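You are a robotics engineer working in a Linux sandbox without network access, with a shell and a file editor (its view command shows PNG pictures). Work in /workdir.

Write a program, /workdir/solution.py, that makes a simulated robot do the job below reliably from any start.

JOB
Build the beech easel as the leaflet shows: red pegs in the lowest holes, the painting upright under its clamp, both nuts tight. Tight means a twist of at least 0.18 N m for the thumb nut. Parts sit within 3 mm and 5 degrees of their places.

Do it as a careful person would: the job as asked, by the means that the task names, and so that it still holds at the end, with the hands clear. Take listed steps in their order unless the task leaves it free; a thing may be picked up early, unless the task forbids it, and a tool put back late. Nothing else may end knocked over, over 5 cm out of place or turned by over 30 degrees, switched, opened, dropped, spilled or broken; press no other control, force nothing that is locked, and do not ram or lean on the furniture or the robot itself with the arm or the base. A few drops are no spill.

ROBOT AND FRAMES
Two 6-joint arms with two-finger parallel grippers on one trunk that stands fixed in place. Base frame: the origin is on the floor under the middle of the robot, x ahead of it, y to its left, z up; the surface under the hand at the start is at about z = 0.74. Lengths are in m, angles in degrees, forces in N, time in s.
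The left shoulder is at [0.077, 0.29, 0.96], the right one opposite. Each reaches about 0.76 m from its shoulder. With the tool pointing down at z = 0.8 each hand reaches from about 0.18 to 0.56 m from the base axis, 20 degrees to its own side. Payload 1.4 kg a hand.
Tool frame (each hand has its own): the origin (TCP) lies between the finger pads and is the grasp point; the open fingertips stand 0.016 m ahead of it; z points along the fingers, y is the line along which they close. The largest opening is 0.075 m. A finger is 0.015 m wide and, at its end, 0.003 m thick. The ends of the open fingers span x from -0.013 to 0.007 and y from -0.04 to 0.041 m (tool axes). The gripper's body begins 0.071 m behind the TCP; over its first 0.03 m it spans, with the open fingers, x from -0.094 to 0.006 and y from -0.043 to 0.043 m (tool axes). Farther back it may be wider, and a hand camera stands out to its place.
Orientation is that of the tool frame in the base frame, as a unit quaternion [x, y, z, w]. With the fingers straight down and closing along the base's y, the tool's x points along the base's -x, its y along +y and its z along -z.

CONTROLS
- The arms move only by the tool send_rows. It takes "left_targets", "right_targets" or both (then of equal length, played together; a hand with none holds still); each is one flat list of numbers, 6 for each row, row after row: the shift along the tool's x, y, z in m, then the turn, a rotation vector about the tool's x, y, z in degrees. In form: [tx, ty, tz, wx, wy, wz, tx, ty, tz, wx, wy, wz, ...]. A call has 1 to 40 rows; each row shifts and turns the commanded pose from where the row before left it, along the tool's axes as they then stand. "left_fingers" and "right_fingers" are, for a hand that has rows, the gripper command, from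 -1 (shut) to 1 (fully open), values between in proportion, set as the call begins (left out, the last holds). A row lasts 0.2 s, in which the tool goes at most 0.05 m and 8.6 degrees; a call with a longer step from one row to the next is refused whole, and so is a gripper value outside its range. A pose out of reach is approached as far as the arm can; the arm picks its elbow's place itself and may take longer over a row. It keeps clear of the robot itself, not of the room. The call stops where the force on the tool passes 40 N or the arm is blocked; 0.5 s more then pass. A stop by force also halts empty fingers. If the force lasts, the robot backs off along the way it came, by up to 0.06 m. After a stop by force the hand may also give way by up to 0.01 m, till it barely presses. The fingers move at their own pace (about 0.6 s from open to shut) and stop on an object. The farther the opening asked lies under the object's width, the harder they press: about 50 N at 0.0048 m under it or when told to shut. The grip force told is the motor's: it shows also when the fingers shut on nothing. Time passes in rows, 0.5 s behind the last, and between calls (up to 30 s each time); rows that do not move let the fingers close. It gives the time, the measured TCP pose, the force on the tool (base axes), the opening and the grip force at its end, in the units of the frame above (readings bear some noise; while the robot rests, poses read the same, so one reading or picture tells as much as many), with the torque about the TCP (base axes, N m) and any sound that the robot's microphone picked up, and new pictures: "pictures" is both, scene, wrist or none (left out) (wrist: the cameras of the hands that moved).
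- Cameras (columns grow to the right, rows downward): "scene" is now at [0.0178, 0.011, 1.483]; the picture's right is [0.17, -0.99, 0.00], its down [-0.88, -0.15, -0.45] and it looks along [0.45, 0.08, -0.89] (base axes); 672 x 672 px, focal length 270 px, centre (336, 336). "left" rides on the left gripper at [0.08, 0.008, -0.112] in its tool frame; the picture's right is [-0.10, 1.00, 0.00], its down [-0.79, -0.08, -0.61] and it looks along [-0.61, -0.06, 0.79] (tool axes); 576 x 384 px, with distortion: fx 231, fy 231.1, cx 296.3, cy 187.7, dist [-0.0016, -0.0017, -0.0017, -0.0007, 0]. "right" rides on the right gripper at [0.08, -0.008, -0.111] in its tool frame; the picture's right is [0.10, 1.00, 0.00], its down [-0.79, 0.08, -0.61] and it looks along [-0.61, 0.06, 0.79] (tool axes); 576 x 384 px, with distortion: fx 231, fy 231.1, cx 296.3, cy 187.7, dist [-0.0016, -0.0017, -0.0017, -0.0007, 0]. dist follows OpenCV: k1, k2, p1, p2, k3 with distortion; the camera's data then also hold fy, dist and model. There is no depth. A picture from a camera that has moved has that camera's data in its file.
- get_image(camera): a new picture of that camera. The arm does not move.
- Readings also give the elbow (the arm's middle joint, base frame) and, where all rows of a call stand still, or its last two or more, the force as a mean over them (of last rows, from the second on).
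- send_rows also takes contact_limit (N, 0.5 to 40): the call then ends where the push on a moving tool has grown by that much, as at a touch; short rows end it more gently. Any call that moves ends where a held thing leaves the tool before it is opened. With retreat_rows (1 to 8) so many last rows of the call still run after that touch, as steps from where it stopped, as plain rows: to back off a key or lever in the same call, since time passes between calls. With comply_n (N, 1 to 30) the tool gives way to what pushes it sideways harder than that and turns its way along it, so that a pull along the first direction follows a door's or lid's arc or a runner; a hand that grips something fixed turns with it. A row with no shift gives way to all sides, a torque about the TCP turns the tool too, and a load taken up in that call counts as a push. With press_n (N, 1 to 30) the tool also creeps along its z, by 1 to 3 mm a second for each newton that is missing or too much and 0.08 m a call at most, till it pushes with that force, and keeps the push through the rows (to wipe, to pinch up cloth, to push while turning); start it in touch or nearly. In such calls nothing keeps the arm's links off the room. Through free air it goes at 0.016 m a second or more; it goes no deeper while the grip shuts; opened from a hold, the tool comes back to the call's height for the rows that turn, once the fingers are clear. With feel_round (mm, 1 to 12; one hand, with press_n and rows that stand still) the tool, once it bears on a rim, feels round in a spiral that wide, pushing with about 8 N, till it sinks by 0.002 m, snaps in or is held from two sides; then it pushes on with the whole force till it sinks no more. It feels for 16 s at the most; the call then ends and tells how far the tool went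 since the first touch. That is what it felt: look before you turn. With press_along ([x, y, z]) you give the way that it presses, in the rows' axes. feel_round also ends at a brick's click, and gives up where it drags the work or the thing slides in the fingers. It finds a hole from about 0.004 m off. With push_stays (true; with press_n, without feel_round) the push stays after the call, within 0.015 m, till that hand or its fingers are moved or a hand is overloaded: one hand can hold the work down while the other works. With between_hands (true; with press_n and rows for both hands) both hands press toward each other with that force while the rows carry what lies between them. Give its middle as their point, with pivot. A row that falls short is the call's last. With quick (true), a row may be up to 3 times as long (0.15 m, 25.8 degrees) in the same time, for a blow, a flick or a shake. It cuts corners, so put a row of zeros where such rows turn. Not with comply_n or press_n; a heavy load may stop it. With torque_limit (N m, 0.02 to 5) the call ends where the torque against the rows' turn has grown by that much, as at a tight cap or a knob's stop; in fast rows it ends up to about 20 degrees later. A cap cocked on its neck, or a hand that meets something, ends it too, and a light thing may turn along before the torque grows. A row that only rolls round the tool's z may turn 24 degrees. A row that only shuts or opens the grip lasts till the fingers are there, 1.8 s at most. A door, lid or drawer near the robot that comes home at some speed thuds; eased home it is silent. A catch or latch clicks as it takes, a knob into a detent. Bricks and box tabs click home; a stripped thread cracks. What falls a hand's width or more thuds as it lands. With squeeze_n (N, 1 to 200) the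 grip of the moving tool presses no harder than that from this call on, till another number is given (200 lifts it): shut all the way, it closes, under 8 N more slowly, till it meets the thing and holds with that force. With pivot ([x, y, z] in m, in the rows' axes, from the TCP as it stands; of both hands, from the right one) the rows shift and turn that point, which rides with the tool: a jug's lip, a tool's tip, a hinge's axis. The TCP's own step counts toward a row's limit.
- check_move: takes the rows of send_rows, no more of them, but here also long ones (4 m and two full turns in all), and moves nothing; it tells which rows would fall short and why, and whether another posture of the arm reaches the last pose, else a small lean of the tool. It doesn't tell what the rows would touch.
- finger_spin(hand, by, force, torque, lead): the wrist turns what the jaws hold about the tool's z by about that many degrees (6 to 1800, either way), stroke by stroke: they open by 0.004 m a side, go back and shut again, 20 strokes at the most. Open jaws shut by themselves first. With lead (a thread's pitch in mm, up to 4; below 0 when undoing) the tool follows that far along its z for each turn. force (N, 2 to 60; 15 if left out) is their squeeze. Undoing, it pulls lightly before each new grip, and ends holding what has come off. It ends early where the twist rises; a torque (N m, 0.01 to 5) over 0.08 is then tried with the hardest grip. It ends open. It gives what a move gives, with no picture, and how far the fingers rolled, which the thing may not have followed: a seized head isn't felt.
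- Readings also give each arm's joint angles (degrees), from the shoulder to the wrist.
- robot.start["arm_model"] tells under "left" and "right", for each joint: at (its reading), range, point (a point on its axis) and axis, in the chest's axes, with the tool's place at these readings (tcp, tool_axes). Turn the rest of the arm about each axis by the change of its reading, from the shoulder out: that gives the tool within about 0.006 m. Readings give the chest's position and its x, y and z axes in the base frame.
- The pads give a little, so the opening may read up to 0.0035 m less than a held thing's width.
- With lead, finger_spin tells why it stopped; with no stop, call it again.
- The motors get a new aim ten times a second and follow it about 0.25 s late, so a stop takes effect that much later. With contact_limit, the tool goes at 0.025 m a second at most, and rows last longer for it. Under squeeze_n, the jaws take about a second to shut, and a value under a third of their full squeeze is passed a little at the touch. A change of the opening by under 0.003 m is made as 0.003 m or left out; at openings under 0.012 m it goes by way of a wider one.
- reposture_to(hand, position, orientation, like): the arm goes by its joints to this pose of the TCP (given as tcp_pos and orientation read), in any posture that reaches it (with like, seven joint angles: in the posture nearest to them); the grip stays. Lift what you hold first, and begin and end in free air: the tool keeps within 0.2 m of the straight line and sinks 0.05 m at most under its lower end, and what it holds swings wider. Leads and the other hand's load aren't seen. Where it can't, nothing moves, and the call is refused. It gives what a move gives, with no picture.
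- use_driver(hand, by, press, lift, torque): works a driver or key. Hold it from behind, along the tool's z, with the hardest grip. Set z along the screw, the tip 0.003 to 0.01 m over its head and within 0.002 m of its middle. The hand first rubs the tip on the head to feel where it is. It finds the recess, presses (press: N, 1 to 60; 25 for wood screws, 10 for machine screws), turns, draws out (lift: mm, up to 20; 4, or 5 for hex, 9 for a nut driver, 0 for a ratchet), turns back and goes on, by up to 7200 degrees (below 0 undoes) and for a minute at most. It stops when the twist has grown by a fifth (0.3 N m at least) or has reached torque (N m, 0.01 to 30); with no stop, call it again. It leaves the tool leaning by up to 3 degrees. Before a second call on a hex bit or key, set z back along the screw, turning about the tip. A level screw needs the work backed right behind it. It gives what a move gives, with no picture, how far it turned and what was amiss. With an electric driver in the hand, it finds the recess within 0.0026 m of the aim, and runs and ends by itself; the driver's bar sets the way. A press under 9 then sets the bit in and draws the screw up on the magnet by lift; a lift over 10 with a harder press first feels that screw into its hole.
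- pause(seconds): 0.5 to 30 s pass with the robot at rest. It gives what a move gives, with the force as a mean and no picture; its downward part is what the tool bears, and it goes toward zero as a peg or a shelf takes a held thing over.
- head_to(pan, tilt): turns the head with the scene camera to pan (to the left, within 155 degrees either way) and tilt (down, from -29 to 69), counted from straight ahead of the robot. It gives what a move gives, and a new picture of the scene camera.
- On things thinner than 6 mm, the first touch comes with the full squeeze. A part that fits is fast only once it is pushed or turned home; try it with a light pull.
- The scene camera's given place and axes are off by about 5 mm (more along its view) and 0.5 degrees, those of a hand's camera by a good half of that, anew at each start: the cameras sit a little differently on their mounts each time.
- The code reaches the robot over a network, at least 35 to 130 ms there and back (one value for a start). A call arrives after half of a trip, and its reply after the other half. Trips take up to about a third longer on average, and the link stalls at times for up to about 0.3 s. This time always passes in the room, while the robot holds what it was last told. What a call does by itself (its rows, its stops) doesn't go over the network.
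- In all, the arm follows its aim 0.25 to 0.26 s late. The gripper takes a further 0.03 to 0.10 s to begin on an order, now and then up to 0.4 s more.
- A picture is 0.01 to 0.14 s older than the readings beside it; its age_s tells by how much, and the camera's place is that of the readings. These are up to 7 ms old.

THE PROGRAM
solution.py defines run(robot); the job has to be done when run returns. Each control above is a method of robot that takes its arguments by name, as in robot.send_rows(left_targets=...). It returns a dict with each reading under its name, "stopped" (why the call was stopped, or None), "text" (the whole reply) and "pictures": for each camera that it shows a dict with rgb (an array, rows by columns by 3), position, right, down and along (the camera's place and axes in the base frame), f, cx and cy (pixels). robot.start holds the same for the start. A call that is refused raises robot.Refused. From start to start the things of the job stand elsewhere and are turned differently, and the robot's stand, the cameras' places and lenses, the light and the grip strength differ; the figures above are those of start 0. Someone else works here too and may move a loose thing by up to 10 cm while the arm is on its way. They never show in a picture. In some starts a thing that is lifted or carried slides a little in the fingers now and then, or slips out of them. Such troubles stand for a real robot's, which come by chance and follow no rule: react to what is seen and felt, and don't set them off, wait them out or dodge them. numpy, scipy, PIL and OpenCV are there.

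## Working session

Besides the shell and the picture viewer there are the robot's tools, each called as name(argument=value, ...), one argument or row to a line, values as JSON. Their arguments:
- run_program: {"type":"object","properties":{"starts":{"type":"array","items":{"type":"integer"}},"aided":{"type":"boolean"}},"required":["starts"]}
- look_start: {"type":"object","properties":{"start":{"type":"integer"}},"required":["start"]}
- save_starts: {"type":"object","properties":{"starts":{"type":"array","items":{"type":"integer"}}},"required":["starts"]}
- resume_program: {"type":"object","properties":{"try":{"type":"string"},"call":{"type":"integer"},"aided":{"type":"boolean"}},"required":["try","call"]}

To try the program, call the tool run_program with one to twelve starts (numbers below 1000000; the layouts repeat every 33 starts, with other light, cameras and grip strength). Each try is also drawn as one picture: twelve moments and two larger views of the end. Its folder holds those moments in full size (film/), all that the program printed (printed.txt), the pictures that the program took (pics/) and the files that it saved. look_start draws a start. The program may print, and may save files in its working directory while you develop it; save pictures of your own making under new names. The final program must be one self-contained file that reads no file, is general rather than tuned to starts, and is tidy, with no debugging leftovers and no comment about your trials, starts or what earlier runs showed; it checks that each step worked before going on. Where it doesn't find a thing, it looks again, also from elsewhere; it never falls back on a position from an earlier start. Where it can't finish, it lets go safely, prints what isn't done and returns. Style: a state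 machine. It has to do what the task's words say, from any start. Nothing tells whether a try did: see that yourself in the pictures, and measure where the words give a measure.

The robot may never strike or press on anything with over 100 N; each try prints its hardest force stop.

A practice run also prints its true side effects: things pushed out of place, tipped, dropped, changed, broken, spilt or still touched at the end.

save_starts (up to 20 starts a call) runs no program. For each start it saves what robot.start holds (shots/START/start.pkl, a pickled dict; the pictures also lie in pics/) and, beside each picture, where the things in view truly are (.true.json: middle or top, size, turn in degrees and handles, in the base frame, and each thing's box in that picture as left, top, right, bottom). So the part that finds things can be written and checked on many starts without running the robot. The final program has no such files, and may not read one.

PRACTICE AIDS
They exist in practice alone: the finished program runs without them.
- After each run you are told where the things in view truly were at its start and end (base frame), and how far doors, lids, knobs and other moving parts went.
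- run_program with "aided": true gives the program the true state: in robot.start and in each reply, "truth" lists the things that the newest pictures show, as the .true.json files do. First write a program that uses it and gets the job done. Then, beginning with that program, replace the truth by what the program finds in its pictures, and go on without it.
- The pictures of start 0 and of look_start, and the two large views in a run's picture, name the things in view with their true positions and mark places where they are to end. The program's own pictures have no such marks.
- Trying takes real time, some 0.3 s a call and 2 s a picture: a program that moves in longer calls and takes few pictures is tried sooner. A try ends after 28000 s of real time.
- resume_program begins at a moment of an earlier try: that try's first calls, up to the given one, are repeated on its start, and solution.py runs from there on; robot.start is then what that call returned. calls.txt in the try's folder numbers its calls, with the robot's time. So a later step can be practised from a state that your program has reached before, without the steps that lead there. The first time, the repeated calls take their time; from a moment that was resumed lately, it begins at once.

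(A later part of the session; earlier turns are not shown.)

```bash
cd /workdir; cat dev/builder.py
```

```text
# ---------------------------------------------------------------- the job, as a state machine

class Builder:
    """Each state is a method that does one step and gives the next state."""
    MOST_STEPS, MOST_TROUBLES = 1500, 16

    def __init__(self, robot):
        self.world = World(robot.start)
        self.arms, self.planner, self.finder = Arms(robot, self.world), Planner(self.world), Finder(self.world)
        self.start, self.move, self.state, self.troubles = robot.start, None, self.survey, 0
        self.route, self.engaged, self.repeats, self.replans, self.flaws = [], False, 0, 0, []

    def run(self):
        for count in itertools.count():
            if count == self.MOST_STEPS:
                self.state = self.give_up
            self.step()
            if self.state is None:
                return

    def step(self):
        try:
            self.state = self.state()
        except Trouble as trouble:
            print(f'Trouble: {trouble}.')
            self.troubles += 1
            self.state = self.recover if self.troubles < self.MOST_TROUBLES else self.give_up

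    # -------- helpers

    def look(self, reply, camera):
        """Learns from the picture in a reply, and notes the loose parts that are not where they were."""
        picture = Picture(reply['pictures'][camera])
        support = self.world.look(picture, camera)
        doubtful = [part for part, share in support.items() if self.world.free(part) and share < 0.4]
        if doubtful:
            self.finder.check(picture, camera, doubtful)
        return picture

    def watch(self, reply):
        """Learns from the working hand's picture in a reply, and from one of the hand that looks on."""
        other = OTHER[self.move.hand]
        self.look(reply, self.move.hand)
        if self.move.watched:
            self.look(self.arms.robot.get_image(camera=other), other)

    def scan(self, reply, camera):
        """Looks, and tries to find the lost parts in the same picture."""
        picture = self.look(reply, camera)
        if camera == 'scene':
            self.finder.check(picture, camera, [part for part in self.world.parts if part.loose()], strict=True)
        while self.finder.lost() and self.finder.find(picture, camera):
            self.world.look(picture, camera)
        return picture

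    def overview(self):
        for hand in HANDS:
            self.park(hand)
        reply = self.arms.call('head_to', pan=0, tilt=58)
        self.world.aim_head(Picture(reply['pictures']['scene']))
        return self.scan(reply, 'scene')

    def space(self, hand, opening=None):
        world, held = self.world, self.world.held(hand)
        load = carried(held.local(), part_balls(held.kind)) if held else None
        other, its = whole_arm(OTHER[hand], world.tools[OTHER[hand]].angles()), world.held(OTHER[hand])
        obstacles = self.planner.obstacles().add_part(its.kind, its.pose()) if its else self.planner.obstacles()
        return Space(hand, opening or world.opening[hand], obstacles, load, other)

    def park(self, hand):
        if np.abs(self.world.tools[hand].angles() - parked(hand)).max() > 8:
            self.arms.travel(hand, self.space(hand), parked(hand))

    def reach(self, hand, pose, stand_off, opening=None):
        """Travels to the first of some steps back from a pose that is free and within reach."""
        space, tool = self.space(hand, opening), self.world.tools[hand]
        q = ik(hand, np.array([back(pose) for back in stand_off] + [pose]))
        good = joint_margin(q - tool.offset()) > 2
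        good[good] = space.clearance(q[good]) > 0.012
        return self.arms.travel(hand, space, q[good.argmax() if good.any() else -1], opening=opening, pictures='wrist')

    # -------- states

    def survey(self):
        for hand in HANDS:
            self.world.fit(Picture(self.start['pictures'][hand]), hand, [self.world.tools[hand]]).accept()
            self.arms.rebase(hand)
        self.start = None
        self.finder.map_table(self.overview())
        return self.search if self.finder.lost() else self.settle_site

    def settle_site(self):
        if not self.planner.choose_site():
            raise Trouble('there is no place within reach to build the easel')
        return self.choose

    def search(self):
        """Looks for the lost parts from the head, then from the hands, nearest to where they were last first."""
        if self.planner.site is not None:
            self.overview()
        views = [(hand, q) for hand in HANDS for q in lookouts(hand)]
        while self.finder.lost() and views:
            last = self.finder.lost()[0].nominal[:3, 3] * [1, 1, 0]
            hand, q = views.pop(int(np.argmin([norm(fk(*view)[:3, 3] - last) for view in views])))
            self.park(OTHER[hand])
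            if self.space(hand).clearance(q[None])[0] > 0.02:
                self.scan(self.arms.travel(hand, self.space(hand), q, pictures='wrist'), hand)
        if self.finder.lost():
            for part in self.finder.lost():
                part.upset = True
            raise Trouble(f'the {self.finder.lost()[0].kind.name} is not to be seen')
        if self.planner.site is None:
            self.finder.map_table(self.overview())
            return self.settle_site
        return self.choose

    def choose(self):
        kind = next((kind for kind in KINDS.values() if self.planner.open_seats(kind)), None)
        if kind is None:
            return self.finish
        if self.finder.lost():
            return self.search
        self.move = self.planner.next_move(kind)
        if self.move is None:
            raise Trouble(f'no way to take the {kind.name}')
        self.park(OTHER[self.move.hand])
        return self.approach

    def approach(self):
        """Brings the open hand over the part; plans anew if the part is not as expected."""
        move, hand, part = self.move, self.move.hand, self.move.part
        planned = self.grip_pose()
        reply = self.reach(hand, planned @ shift(z=-move.grasp.overlap - 0.012),
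                           [lambda T: shift(z=0.04) @ T @ shift(z=-0.01), lambda T: shift(z=0.02) @ T], self.opening(0))
        for close in (False, True):
            if close:
                reply = self.arms.glide(hand, self.grip_pose() @ shift(z=-move.grasp.overlap - 0.012), pictures='wrist')
            picture = self.look(reply, hand)
            if part.found:
                self.finder.check(picture, hand, [part], strict=not close and self.replans < 2)
            if self.finder.lost():
                self.scan(reply, hand)
            distance, angle = gap(self.grip_pose(), planned)
            if not part.found or distance > 0.03 or angle > 8:
                self.replans += 1
                if self.replans % 5 == 0:
                    raise Trouble(f'the {part.kind.name} is not where it seems to be')
                return self.choose
        if self.finder.lost() and self.replans < 2:
            self.replans += 1
            return self.search
        move.origin, self.replans = part.pose() @ move.swing, 0
        return self.rake if move.raked else self.take

    def opening(self, which):
        """The opening for taking (0) or leaving (1) the part."""
        return float(min(self.move.grasp.width + self.move.slack[which], FULL_OPENING))

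    def grip_pose(self):
        return self.move.part.pose() @ self.move.swing @ self.move.grasp.poses

    def empty(self):
        return self.world.opening[self.move.hand] < self.move.grasp.width - 0.005

    def close_on(self, slack):
        """Puts the fingers round the part and shuts them; tells whether they got there."""
        move, hand, part = self.move, self.move.hand, self.move.part
        tool, grip = self.world.tools[hand], self.grip_pose()
        before = grip @ shift(z=-move.grasp.overlap - 0.005)
        if slack < 0.02:
            self.arms.settle(hand, before, within(grip, (4, slack / MM / 10, 4), 3), tries=3)
        self.arms.glide(hand, before, grip @ shift(z=-0.003), stride=0.008)
        self.arms.settle(hand, grip, within(grip, (1.5, 1.5, 1.0), 1.5))
        error = twist(grip, tool.pose()) * [1, 0, 1, 0, 1, 0]
        if norm(error[:3]) > 0.006:
            self.arms.glide(hand, tool.pose() @ shift(z=-0.015), learn=False)
            self.arms.learned[hand][:] = 0
            return False
        self.arms.grip(hand, 0.0, squeeze_n=part.kind.squeeze)
        if self.empty():
            part.lose()
        if self.empty() or self.world.opening[hand] > move.grasp.width + 0.002:
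            raise Trouble(f'the {part.kind.name} is not rightly between the fingers')
        doubt = spread((1.2, part.kind.give, 1.2), (2.2 * part.kind.give, 2.0, 1.5 * part.kind.give))
        part.fix(tool, inv(move.grasp.poses @ twisted(error)), doubt, np.zeros(3))
        part.seat = None
        return True

    def take(self):
        move, hand, part = self.move, self.move.hand, self.move.part
        if not self.close_on(move.slack[0]):
            move.misses += 1
            part.stir(part.play())
            if move.misses > 1:
                raise Trouble(f'the fingers do not get round the {part.kind.name}')
            return self.approach
        self.look(self.arms.glide(hand, shift(z=Planner.LIFT) @ self.world.tools[hand].pose(), pictures='wrist'), hand)
        return self.lay if move.seat is None or part is self.world.sill else self.offer

    def rake(self):
        """Lays the shut fingers over the part and draws it along the table."""
        move, hand, part = self.move, self.move.hand, self.move.part
        over, pull = self.grip_pose(), at(move.target[:3, 3] - move.origin[:3, 3])
        self.arms.glide(hand, shift(z=0.004) @ over, stride=0.008)
        self.arms.settle(hand, over, within(SAME, 2, 3), tries=2)
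        low = shift(z=-0.006) @ over
        way = ik(hand, np.vstack([line(over, low, 0.002), line(low, pull @ low, 0.004)]))
        press = self.arms.beyond(hand, way[0], -2.5 * UP)
        self.arms.follow(hand, way + press * np.minimum(np.arange(len(way)) / 4, 1)[:, None], learn=False)
        self.arms.glide(hand, shift(z=0.03) @ pull @ over)
        part.lay(move.target, on_table(10, 10))
        part.found, part.moves = False, part.moves + 1
        return self.search

    def target(self):
        move = self.move
        return move.target if move.seat is None else self.planner.easel() @ move.target

    def holding_at(self, pose):
        """The tool's pose that puts the held part at a pose."""
        return pose @ inv(self.move.part.local())

    def lay(self):
        move, hand, part = self.move, self.move.hand, self.move.part
        self.look(self.reach(hand, self.holding_at(shift(z=0.02) @ self.target()), [lambda T: shift(z=0.015) @ T]), hand)
        self.arms.glide(hand, *[self.holding_at(shift(z=z) @ self.target()) for z in (0.01, -0.002)], stride=0.006, learn=False)
        T = part.pose()
        level = at(T[:3, 3] * [1, 1, 0]) @ rz(heading((T @ inv(self.target()))[:3, 0])) @ at(self.target()[:3, 3] * [-1, -1, 0]) @ self.target()
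        if move.seat is None:
            part.lay(level, on_table(1.5, 1.5))
            part.moves += 1
        else:
            part.lay(level @ inv(move.target), on_table(1.5, 1.5))
            part.seat = move.seat
        return self.release

    def socket(self):
        """The easel's frame, shifted as the parts that are to take the held one stand."""
        move, easel = self.move, self.planner.easel()
        kind, seat = move.part.kind, move.part.kind.seats[move.seat]
        point = apply(seat, kind.mouth - kind.way_in * kind.entry * (len(self.route) > 0))
        places = [apply(part.pose() @ inv(part.nominal), point) for part in self.world.parts
                  if part.kind.name == kind.taker and (len(kind.seats) == 1 or part.seat == move.seat)]
        return at(np.mean(places, 0) - apply(easel, point)) @ easel if places else easel

    def stance(self, easel, corner, step):
        """The tool's pose for a step of a route."""
        return self.holding_at(easel @ displacement(self.move.part.kind.seats[self.move.seat], corner, step) @ self.move.target)

    def point(self, corner):
        """Where a corner of the held part is."""
        move = self.move
        return apply(move.part.pose() @ inv(move.target) @ move.part.kind.seats[move.seat], corner * MM)

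    def offset(self, easel, corner):
        """How far a corner of the held part is from its place (mm)."""
        return apply(inv(easel @ self.move.part.kind.seats[self.move.seat]), self.point(corner)) / MM - corner

    def height(self, corner=None):
        """How far the held part, or a corner of it, still has to go in (mm)."""
        kind = self.move.part.kind
        return np.max(-self.offset(self.socket(), kind.mouths / MM if corner is None else corner) @ kind.way_in)

    def reach_step(self, easel, corner, step):
        hand, way, wall = self.move.hand, np.abs(self.move.part.kind.way_in), np.abs(step.wall)
        options = {'squeeze_n': step.squeeze} if step.squeeze else {}
        tolerance = within(easel, 0.35 + 0.5 * way, 2) if step.fine else within(easel, 0.9 - 0.3 * way + 0.5 * wall, (2, 2, 0.7))
        if step.dip:
            self.arms.dip(hand, self.point(corner), (self.offset(easel, corner) - step.offset)[2] * MM)
        else:
            self.arms.settle(hand, self.stance(easel, corner, step), tolerance, self.point(corner), step.tries, **options)
        self.note(easel, corner, step)

    def note(self, easel, corner, step):
        pass

    def offer(self):
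        """Chooses a route that the arm can follow and brings the part to its beginning."""
        move, hand, kind = self.move, self.move.hand, self.move.part.kind
        tool, easel, routes, costs = self.world.tools[hand], self.planner.easel(), routes_of(kind.name, move.seat), []
        space = Space(hand, self.world.opening[hand], self.planner.obstacles())
        for k, route in enumerate(routes):
            poses = np.array([self.stance(easel, stage.corner, step) for stage in route for step in stage.steps])
            cost = reach_cost(hand, poses, tool.offset())
            if np.isfinite(cost):
                cost += room_cost(space.clearance(ik(hand, poses)).min() + 0.003)
            lever = norm(self.point(route[0].corner) - tool.pose()[:3, 3])
            costs.append(min(cost, 50) + 3 * move.tried.count(k) + lever / 0.004 + 0.1 * k)
        move.tried.append(int(np.argmin(costs)))
        self.route, self.engaged, self.repeats = list(routes[move.tried[-1]]), False, 0
        back = [at(-easel[:3, :3] @ kind.way_in * distance) for distance in (0.025, 0.012, 0.004)]
        if len(move.tried) > 1:
            return self.look_on if len(move.tried) % 2 else self.align
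        if kind.name == 'painting':
            back = [at(easel[:3, :3] @ [0, -0.022, 0.02])] + back
        first = self.stance(easel, self.route[0].corner, self.route[0].steps[0])
        self.look(self.reach(hand, first, [lambda T, step=step: step @ T for step in back]), hand)
        return self.look_on

    def look_on(self):
        """Brings the free hand's camera to where it sees the joint from a second side."""
        move, hand, other, kind = self.move, self.move.hand, OTHER[self.move.hand], self.move.part.kind
        easel, seated = self.planner.easel(), self.holding_at(self.target())
        poses = [self.stance(easel, stage.corner, step) for route in routes_of(kind.name, move.seat)[:4]
                 for stage in route for step in stage.steps]
        poses += [self.world.tools[hand].pose(), seated, seated @ shift(z=-0.04), at(-easel[:3, :3] @ kind.way_in * kind.entry / 2) @ seated]
        if kind.name == 'nut':
            poses += list(about(self.target()[:3, 3], rz(np.arange(-200, 60, 20))) @ seated)
        busy = np.vstack([whole_arm(hand, q) for q in ik(hand, np.array(poses)) if np.isfinite(q).all()])
        busy = busy[np.unique(np.round(busy / 0.02), axis=0, return_index=True)[1]]
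        points = np.vstack([apply(easel @ kind.seats[move.seat], kind.mouths - kind.way_in * (kind.entry + 0.003)),
                            self.point(kind.mouths / MM + 3 * kind.way_in)])
        goal = self.planner.vantage(other, points, busy, easel[:3, 0] * (kind.name == 'painting'))
        if goal is not None:
            self.look(self.arms.travel(other, self.space(other), goal, pictures='wrist'), other)
            move.watched = True
        return self.align

    def align(self):
        hand, kind, stage = self.move.hand, self.move.part.kind, self.route[0]
        if not self.world.sill.found:
            raise Trouble('the sill is not where it was laid')
        self.arms.rebase(hand)
        easel = self.socket()
        above = at(-easel[:3, :3] @ kind.way_in * (0 if self.engaged else 0.004)) @ self.stance(easel, stage.corner, stage.steps[0])
        self.watch(self.arms.glide(hand, above, stride=0.004, swing=1.5, pictures='wrist'))
        return self.insert

    def insert(self):
        hand, stage, start = self.move.hand, self.route[0], self.socket()
        easel, learned = start, self.arms.learned[hand].copy()
        for step in stage.steps:
            self.reach_step(easel, stage.corner, step)
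            if step.fine:
                self.watch(self.arms.robot.get_image(camera=hand))
                start = easel = self.socket()
                self.reach_step(easel, stage.corner, step)
            beyond = np.clip(self.offset(easel, stage.corner) * step.wall - 0.5, -1.5, 8)
            easel = easel @ at(beyond * step.wall * MM)
        self.arms.learned[hand] = learned
        self.world.jolt(easel[:3, 3] - start[:3, 3])
        self.watch(self.arms.grip(hand, 0.0, squeeze_n=self.move.part.kind.squeeze, pictures='wrist'))
        self.note(self.socket(), stage.corner, None)
        if self.height(stage.corner if stage.alone else None) < stage.below:
            self.route, self.engaged, self.repeats = self.route[1:], True, 0
            return self.align if self.route else self.screw if self.move.part.kind.name == 'nut' else self.slide
        self.repeats += 1
        return self.align if self.engaged and self.repeats < 5 else self.withdraw

    def slide(self):
        """Takes a part down the uprights a short stretch at a time, and eases it back where it binds."""
        hand, kind, before = self.move.hand, self.move.part.kind, self.height()
        if before < 22:
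            return self.seat
        easel, mouth = self.socket(), kind.mouth / MM
        stretch = 12 if kind.entry / MM - before < 45 or before < 45 or self.repeats else 22
        here, goal = [Step(-kind.way_in * height) for height in (before + 3 * (self.repeats > 0), before - stretch)]
        self.reach_step(easel, mouth, here)
        reply = self.arms.glide(hand, self.stance(easel, mouth, goal), stride=0.004, learn=False, pictures='wrist')
        self.world.jolt(NIL)
        self.watch(reply)
        self.note(self.socket(), mouth, None)
        self.repeats = 0 if self.height() < before - 0.5 * stretch else self.repeats + 1
        return self.slide if self.repeats < 6 else self.let_go

    def seat(self):
        """Takes the entered part the rest of the way."""
        move, hand, part = self.move, self.move.hand, self.move.part
        mouth = part.kind.mouth / MM
        for push in (1.0, 2.5, 4.0):
            easel = self.socket()
            reply = self.arms.lean(hand, self.stance(easel, mouth, HOME.get(part.kind.name, Step(NIL))), self.point(mouth),
                                   easel[:3, :3] @ part.kind.way_in * push, pictures='wrist')
            self.world.jolt(NIL)
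            self.watch(reply)
            self.note(self.socket(), mouth, None)
            if self.height() < 1.8:
                part.fix(self.world.sill, move.target, part.kind.play, apply(move.target, part.kind.mouth))
                part.seat = move.seat
                return self.release
        return self.let_go

    def let_go(self):
        """Leaves a part that has entered but is not home to find its own way."""
        move, part, sill = self.move, self.move.part, self.world.sill
        sinks = np.abs(part.kind.way_in) * min(self.height(), 6)
        part.fix(sill, inv(sill.pose()) @ part.pose(), spread(1.5 + sinks, 1.5))
        part.seat = move.seat
        return self.release

    def arc(self, turn, height, stride):
        """Joint angles that take the hand round the stud by up to so much, as far as there is room."""
        move, hand, easel = self.move, self.move.hand, self.socket()
        tool, angles = self.world.tools[hand], steps(0, turn, stride)
        lag = heading((inv(easel) @ tool.pose())[:3, 1]) - heading((move.target @ move.grasp.poses)[:3, 1])
        move.target = move.target @ rz(lag)
        heights = shift(z=(height + PITCH * np.minimum(angles, 0) / 360) * MM)
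        q = ik(hand, easel @ heights @ move.target @ rz(angles) @ move.grasp.poses)
        other = whole_arm(OTHER[hand], self.world.tools[OTHER[hand]].angles())
        good = joint_margin(q - tool.offset()) > 4
        if good.any():
            good[good] = Space(hand, 0.04, self.planner.obstacles([move.part]), other=other).clearance(q[good]) > -0.002
        count = int(np.argmin(np.r_[True, good[1:], False]))
        move.target = move.target @ rz(angles[count - 1])
        return q[:count], abs(angles[count - 1])

    def nearly_down(self):
        return min(self.height(), THREAD - PITCH * self.move.turned / 360) < 0.75

    def screw(self):
        """One stroke. Near the thread's end it goes in short steps and presses, so that the easel does not turn along."""
        move, hand, late = self.move, self.move.hand, self.nearly_down()
        self.arms.grip(hand, 0.0, squeeze_n=60 if late else 12)
        if self.empty():
            raise Trouble('the nut is not on its stud')
        way, angle = self.arc(-200, self.height(), 4 if late else 7.5)
        way, move.turned = np.vstack([way[:1], way[:1], way]), move.turned + angle
        aims = np.array(self.arms.lead(hand, way)[0])
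        push = np.array([self.arms.beyond(hand, q, -UP * min(k + 1, 3) / 3) for k, q in enumerate(way)])
        for rows in np.array_split(np.arange(len(way)), len(way) // 3 if late else 1):
            reply = self.arms.send(hand, aims[rows] + push[rows] * (14 + 4 * move.loaded if late else 3))
            twist_felt = reply[hand + '_wrist_torque'][2]
            move.loaded = move.loaded + 1 if twist_felt > 0.18 else 0
            self.tell(reply, late)
            if twist_felt > TIGHT or move.loaded > 3:
                return self.tight
        if move.turned > 3600 or angle < 20:
            raise Trouble('the nut does not run down')
        return self.regrip

    def tell(self, reply, late):
        pass

    def regrip(self):
        """Lets go of the nut and turns the hand back for the next stroke."""
        move, hand, part = self.move, self.move.hand, self.move.part
        tool, height = self.world.tools[hand], float(np.clip(self.height(), 0, 6))
        self.arms.relax(hand)
        part.fix(self.world.sill, shift(z=height * MM) @ move.target, spread((1.5, 1.5, 0.8), (0.5, 0.5, 0)))
        part.seat = move.seat
        self.world.jolt(NIL)
        self.arms.grip(hand, move.grasp.width + 0.013)
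        self.watch(self.arms.follow(hand, self.arc(200, height, 7.5)[0], pictures='wrist'))
        seated = self.socket() @ shift(z=float(np.clip(self.height(), 0, 6)) * MM) @ move.target
        self.arms.settle(hand, seated @ move.grasp.poses, within(seated, 1.2, 1.5), tries=2)
        part.fix(tool, inv(tool.pose()) @ seated, spread((1, 0.3, 0.7), (0.5, 0.5, 0)))
        part.seat = None
        return self.screw

    def tight(self):
        move, part = self.move, self.move.part
        move.tight, move.loaded = self.height() < 1.5, 0
        self.world.swivel(self.point(NIL), 6)
        if not move.tight:
            return self.let_go
        part.fix(self.world.sill, move.target, part.kind.play)
        part.seat = move.seat
        return self.release

    def withdraw(self):
        hand, kind, easel = self.move.hand, self.move.part.kind, self.socket()
        rise = kind.entry + (0.022 if kind.name == 'peg' else 0.01) - self.height() * MM
        self.arms.glide(hand, at(-easel[:3, :3] @ kind.way_in * rise) @ self.world.tools[hand].pose(), stride=0.004, learn=False)
        if len(self.move.tried) >= min(len(routes_of(kind.name, self.move.seat)) + 5, 9):
            raise Trouble(f'the {kind.name} does not go in')
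        return self.offer

    def release(self):
        move, hand = self.move, self.move.hand
        tool = self.world.tools[hand]
        self.arms.relax(hand)
        self.arms.grip(hand, self.opening(1))
        reply = self.arms.glide(hand, tool.pose() @ shift(z=-move.grasp.overlap - 0.008), stride=0.01, pictures='wrist')
        self.look(reply, hand)
        return self.choose if move.seat is None or move.part is self.world.sill else self.check

    def check(self):
        """Goes on if the part that was let go sits in its place."""
        move, part, support = self.move, self.move.part, self.world.support
        if move.watched:
            self.look(self.arms.robot.get_image(camera=OTHER[move.hand]), OTHER[move.hand])
        seen = self.world.support.get(part, support.get(part, 1)) > 0.2
        if not seen and part.kind.entry > 0.05:
            part.fix(self.world.sill, move.target, 2 * part.kind.play, apply(move.target, part.kind.mouth))
        in_place = norm(self.offset(self.socket(), part.kind.mouths / MM)).max() < 2.4
        if in_place and (move.tight if part.kind.name == 'nut' else seen or move.retakes):
            return self.choose
        move.retakes += 1
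        if move.retakes > 3:
            self.flaws.append(f'{part.kind.name} (does not sit right)')
            return self.choose if self.height() < 5 else self.give_up
        return self.retake

    def retake(self):
        """Takes hold again of a part that is in its seat but not in its place."""
        move, kind = self.move, self.move.part.kind
        move.swing = SAME
        if not self.close_on(move.slack[1]):
            return self.release
        self.watch(self.arms.robot.get_image(camera=move.hand))
        self.route, self.repeats = [], 0
        if self.height() > routes_of(kind.name, move.seat)[0][-1].below:
            return self.withdraw
        if kind.name == 'nut':
            return self.screw
        return self.slide if kind.entry > 0.05 or move.retakes == 1 and kind.name != 'painting' else self.withdraw

    def entered(self):
        """Whether the held part is so far into its seat that it would stay there."""
        kind = self.move.part.kind
        if not self.move.tried or not self.world.sill.found:
            return False
        sideways = self.offset(self.socket(), kind.mouth / MM) * (1 - np.abs(kind.way_in))
        return self.height() < kind.entry / MM - 4 and norm(sideways) < 5

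    def recover(self):
        """Frees the hand after trouble: a part that is still held is laid on the table."""
        move = self.move
        if move is None:
            return self.search
        hand, part = move.hand, move.part
        tool = self.world.tools[hand]
        with contextlib.suppress(Trouble):
            self.park(OTHER[hand])
        move.watched = False
        self.arms.rebase(hand)
        if self.world.held(hand) and not self.empty():
            return self.let_go if self.entered() else self.put_down
        if self.world.held(hand):
            part.lose()
        elif part.seat is None:
            self.planner.failed.append((hand, self.grip_pose()))
        self.arms.grip(hand, self.opening(0))
        if self.space(hand).clearance(tool.angles()[None])[0] < 0.008:
            self.arms.glide(hand, tool.pose() @ shift(z=-0.03))
        self.move = None
        return self.search

    def put_down(self):
        move, hand = self.move, self.move.hand
        if move.tried:
            back, move.tried = -self.planner.easel()[:3, :3] @ move.part.kind.way_in, []
            self.look(self.arms.glide(hand, at(0.015 * back) @ self.world.tools[hand].pose(), stride=0.004, pictures='wrist'), hand)
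        if move.seat is None:
            move.shunned.append(move.target)
        place = self.planner.put_down(move)
        if place is None:
            raise Trouble(f'there is no place to put the {move.part.kind.name} down')
        move.target, move.seat, move.slack = place, None, (move.slack[0], Planner.SLACKS[1])
        return self.lay

    def finish(self):
        self.overview()
        return self.report

    def give_up(self):
        """Sets down what is held as well as can be, and takes the hands away."""
        with contextlib.suppress(Trouble):
            state = self.recover() if any(map(self.world.held, HANDS)) else None
            while state in (self.put_down, self.lay, self.let_go, self.release):
                state = state()
        for hand in HANDS:
            with contextlib.suppress(Trouble):
                if self.world.held(hand):
                    self.world.held(hand).lose()
                    self.arms.grip(hand, FULL_OPENING)
                self.park(hand)
        return self.report

    def report(self):
        undone = [part.kind.name for part in self.world.parts if part.seat is None] + self.flaws
        print(f'Not done: {", ".join(undone)}.' if undone else 'Done: the easel is built.')


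def run(robot):
    Builder(robot).run()
```

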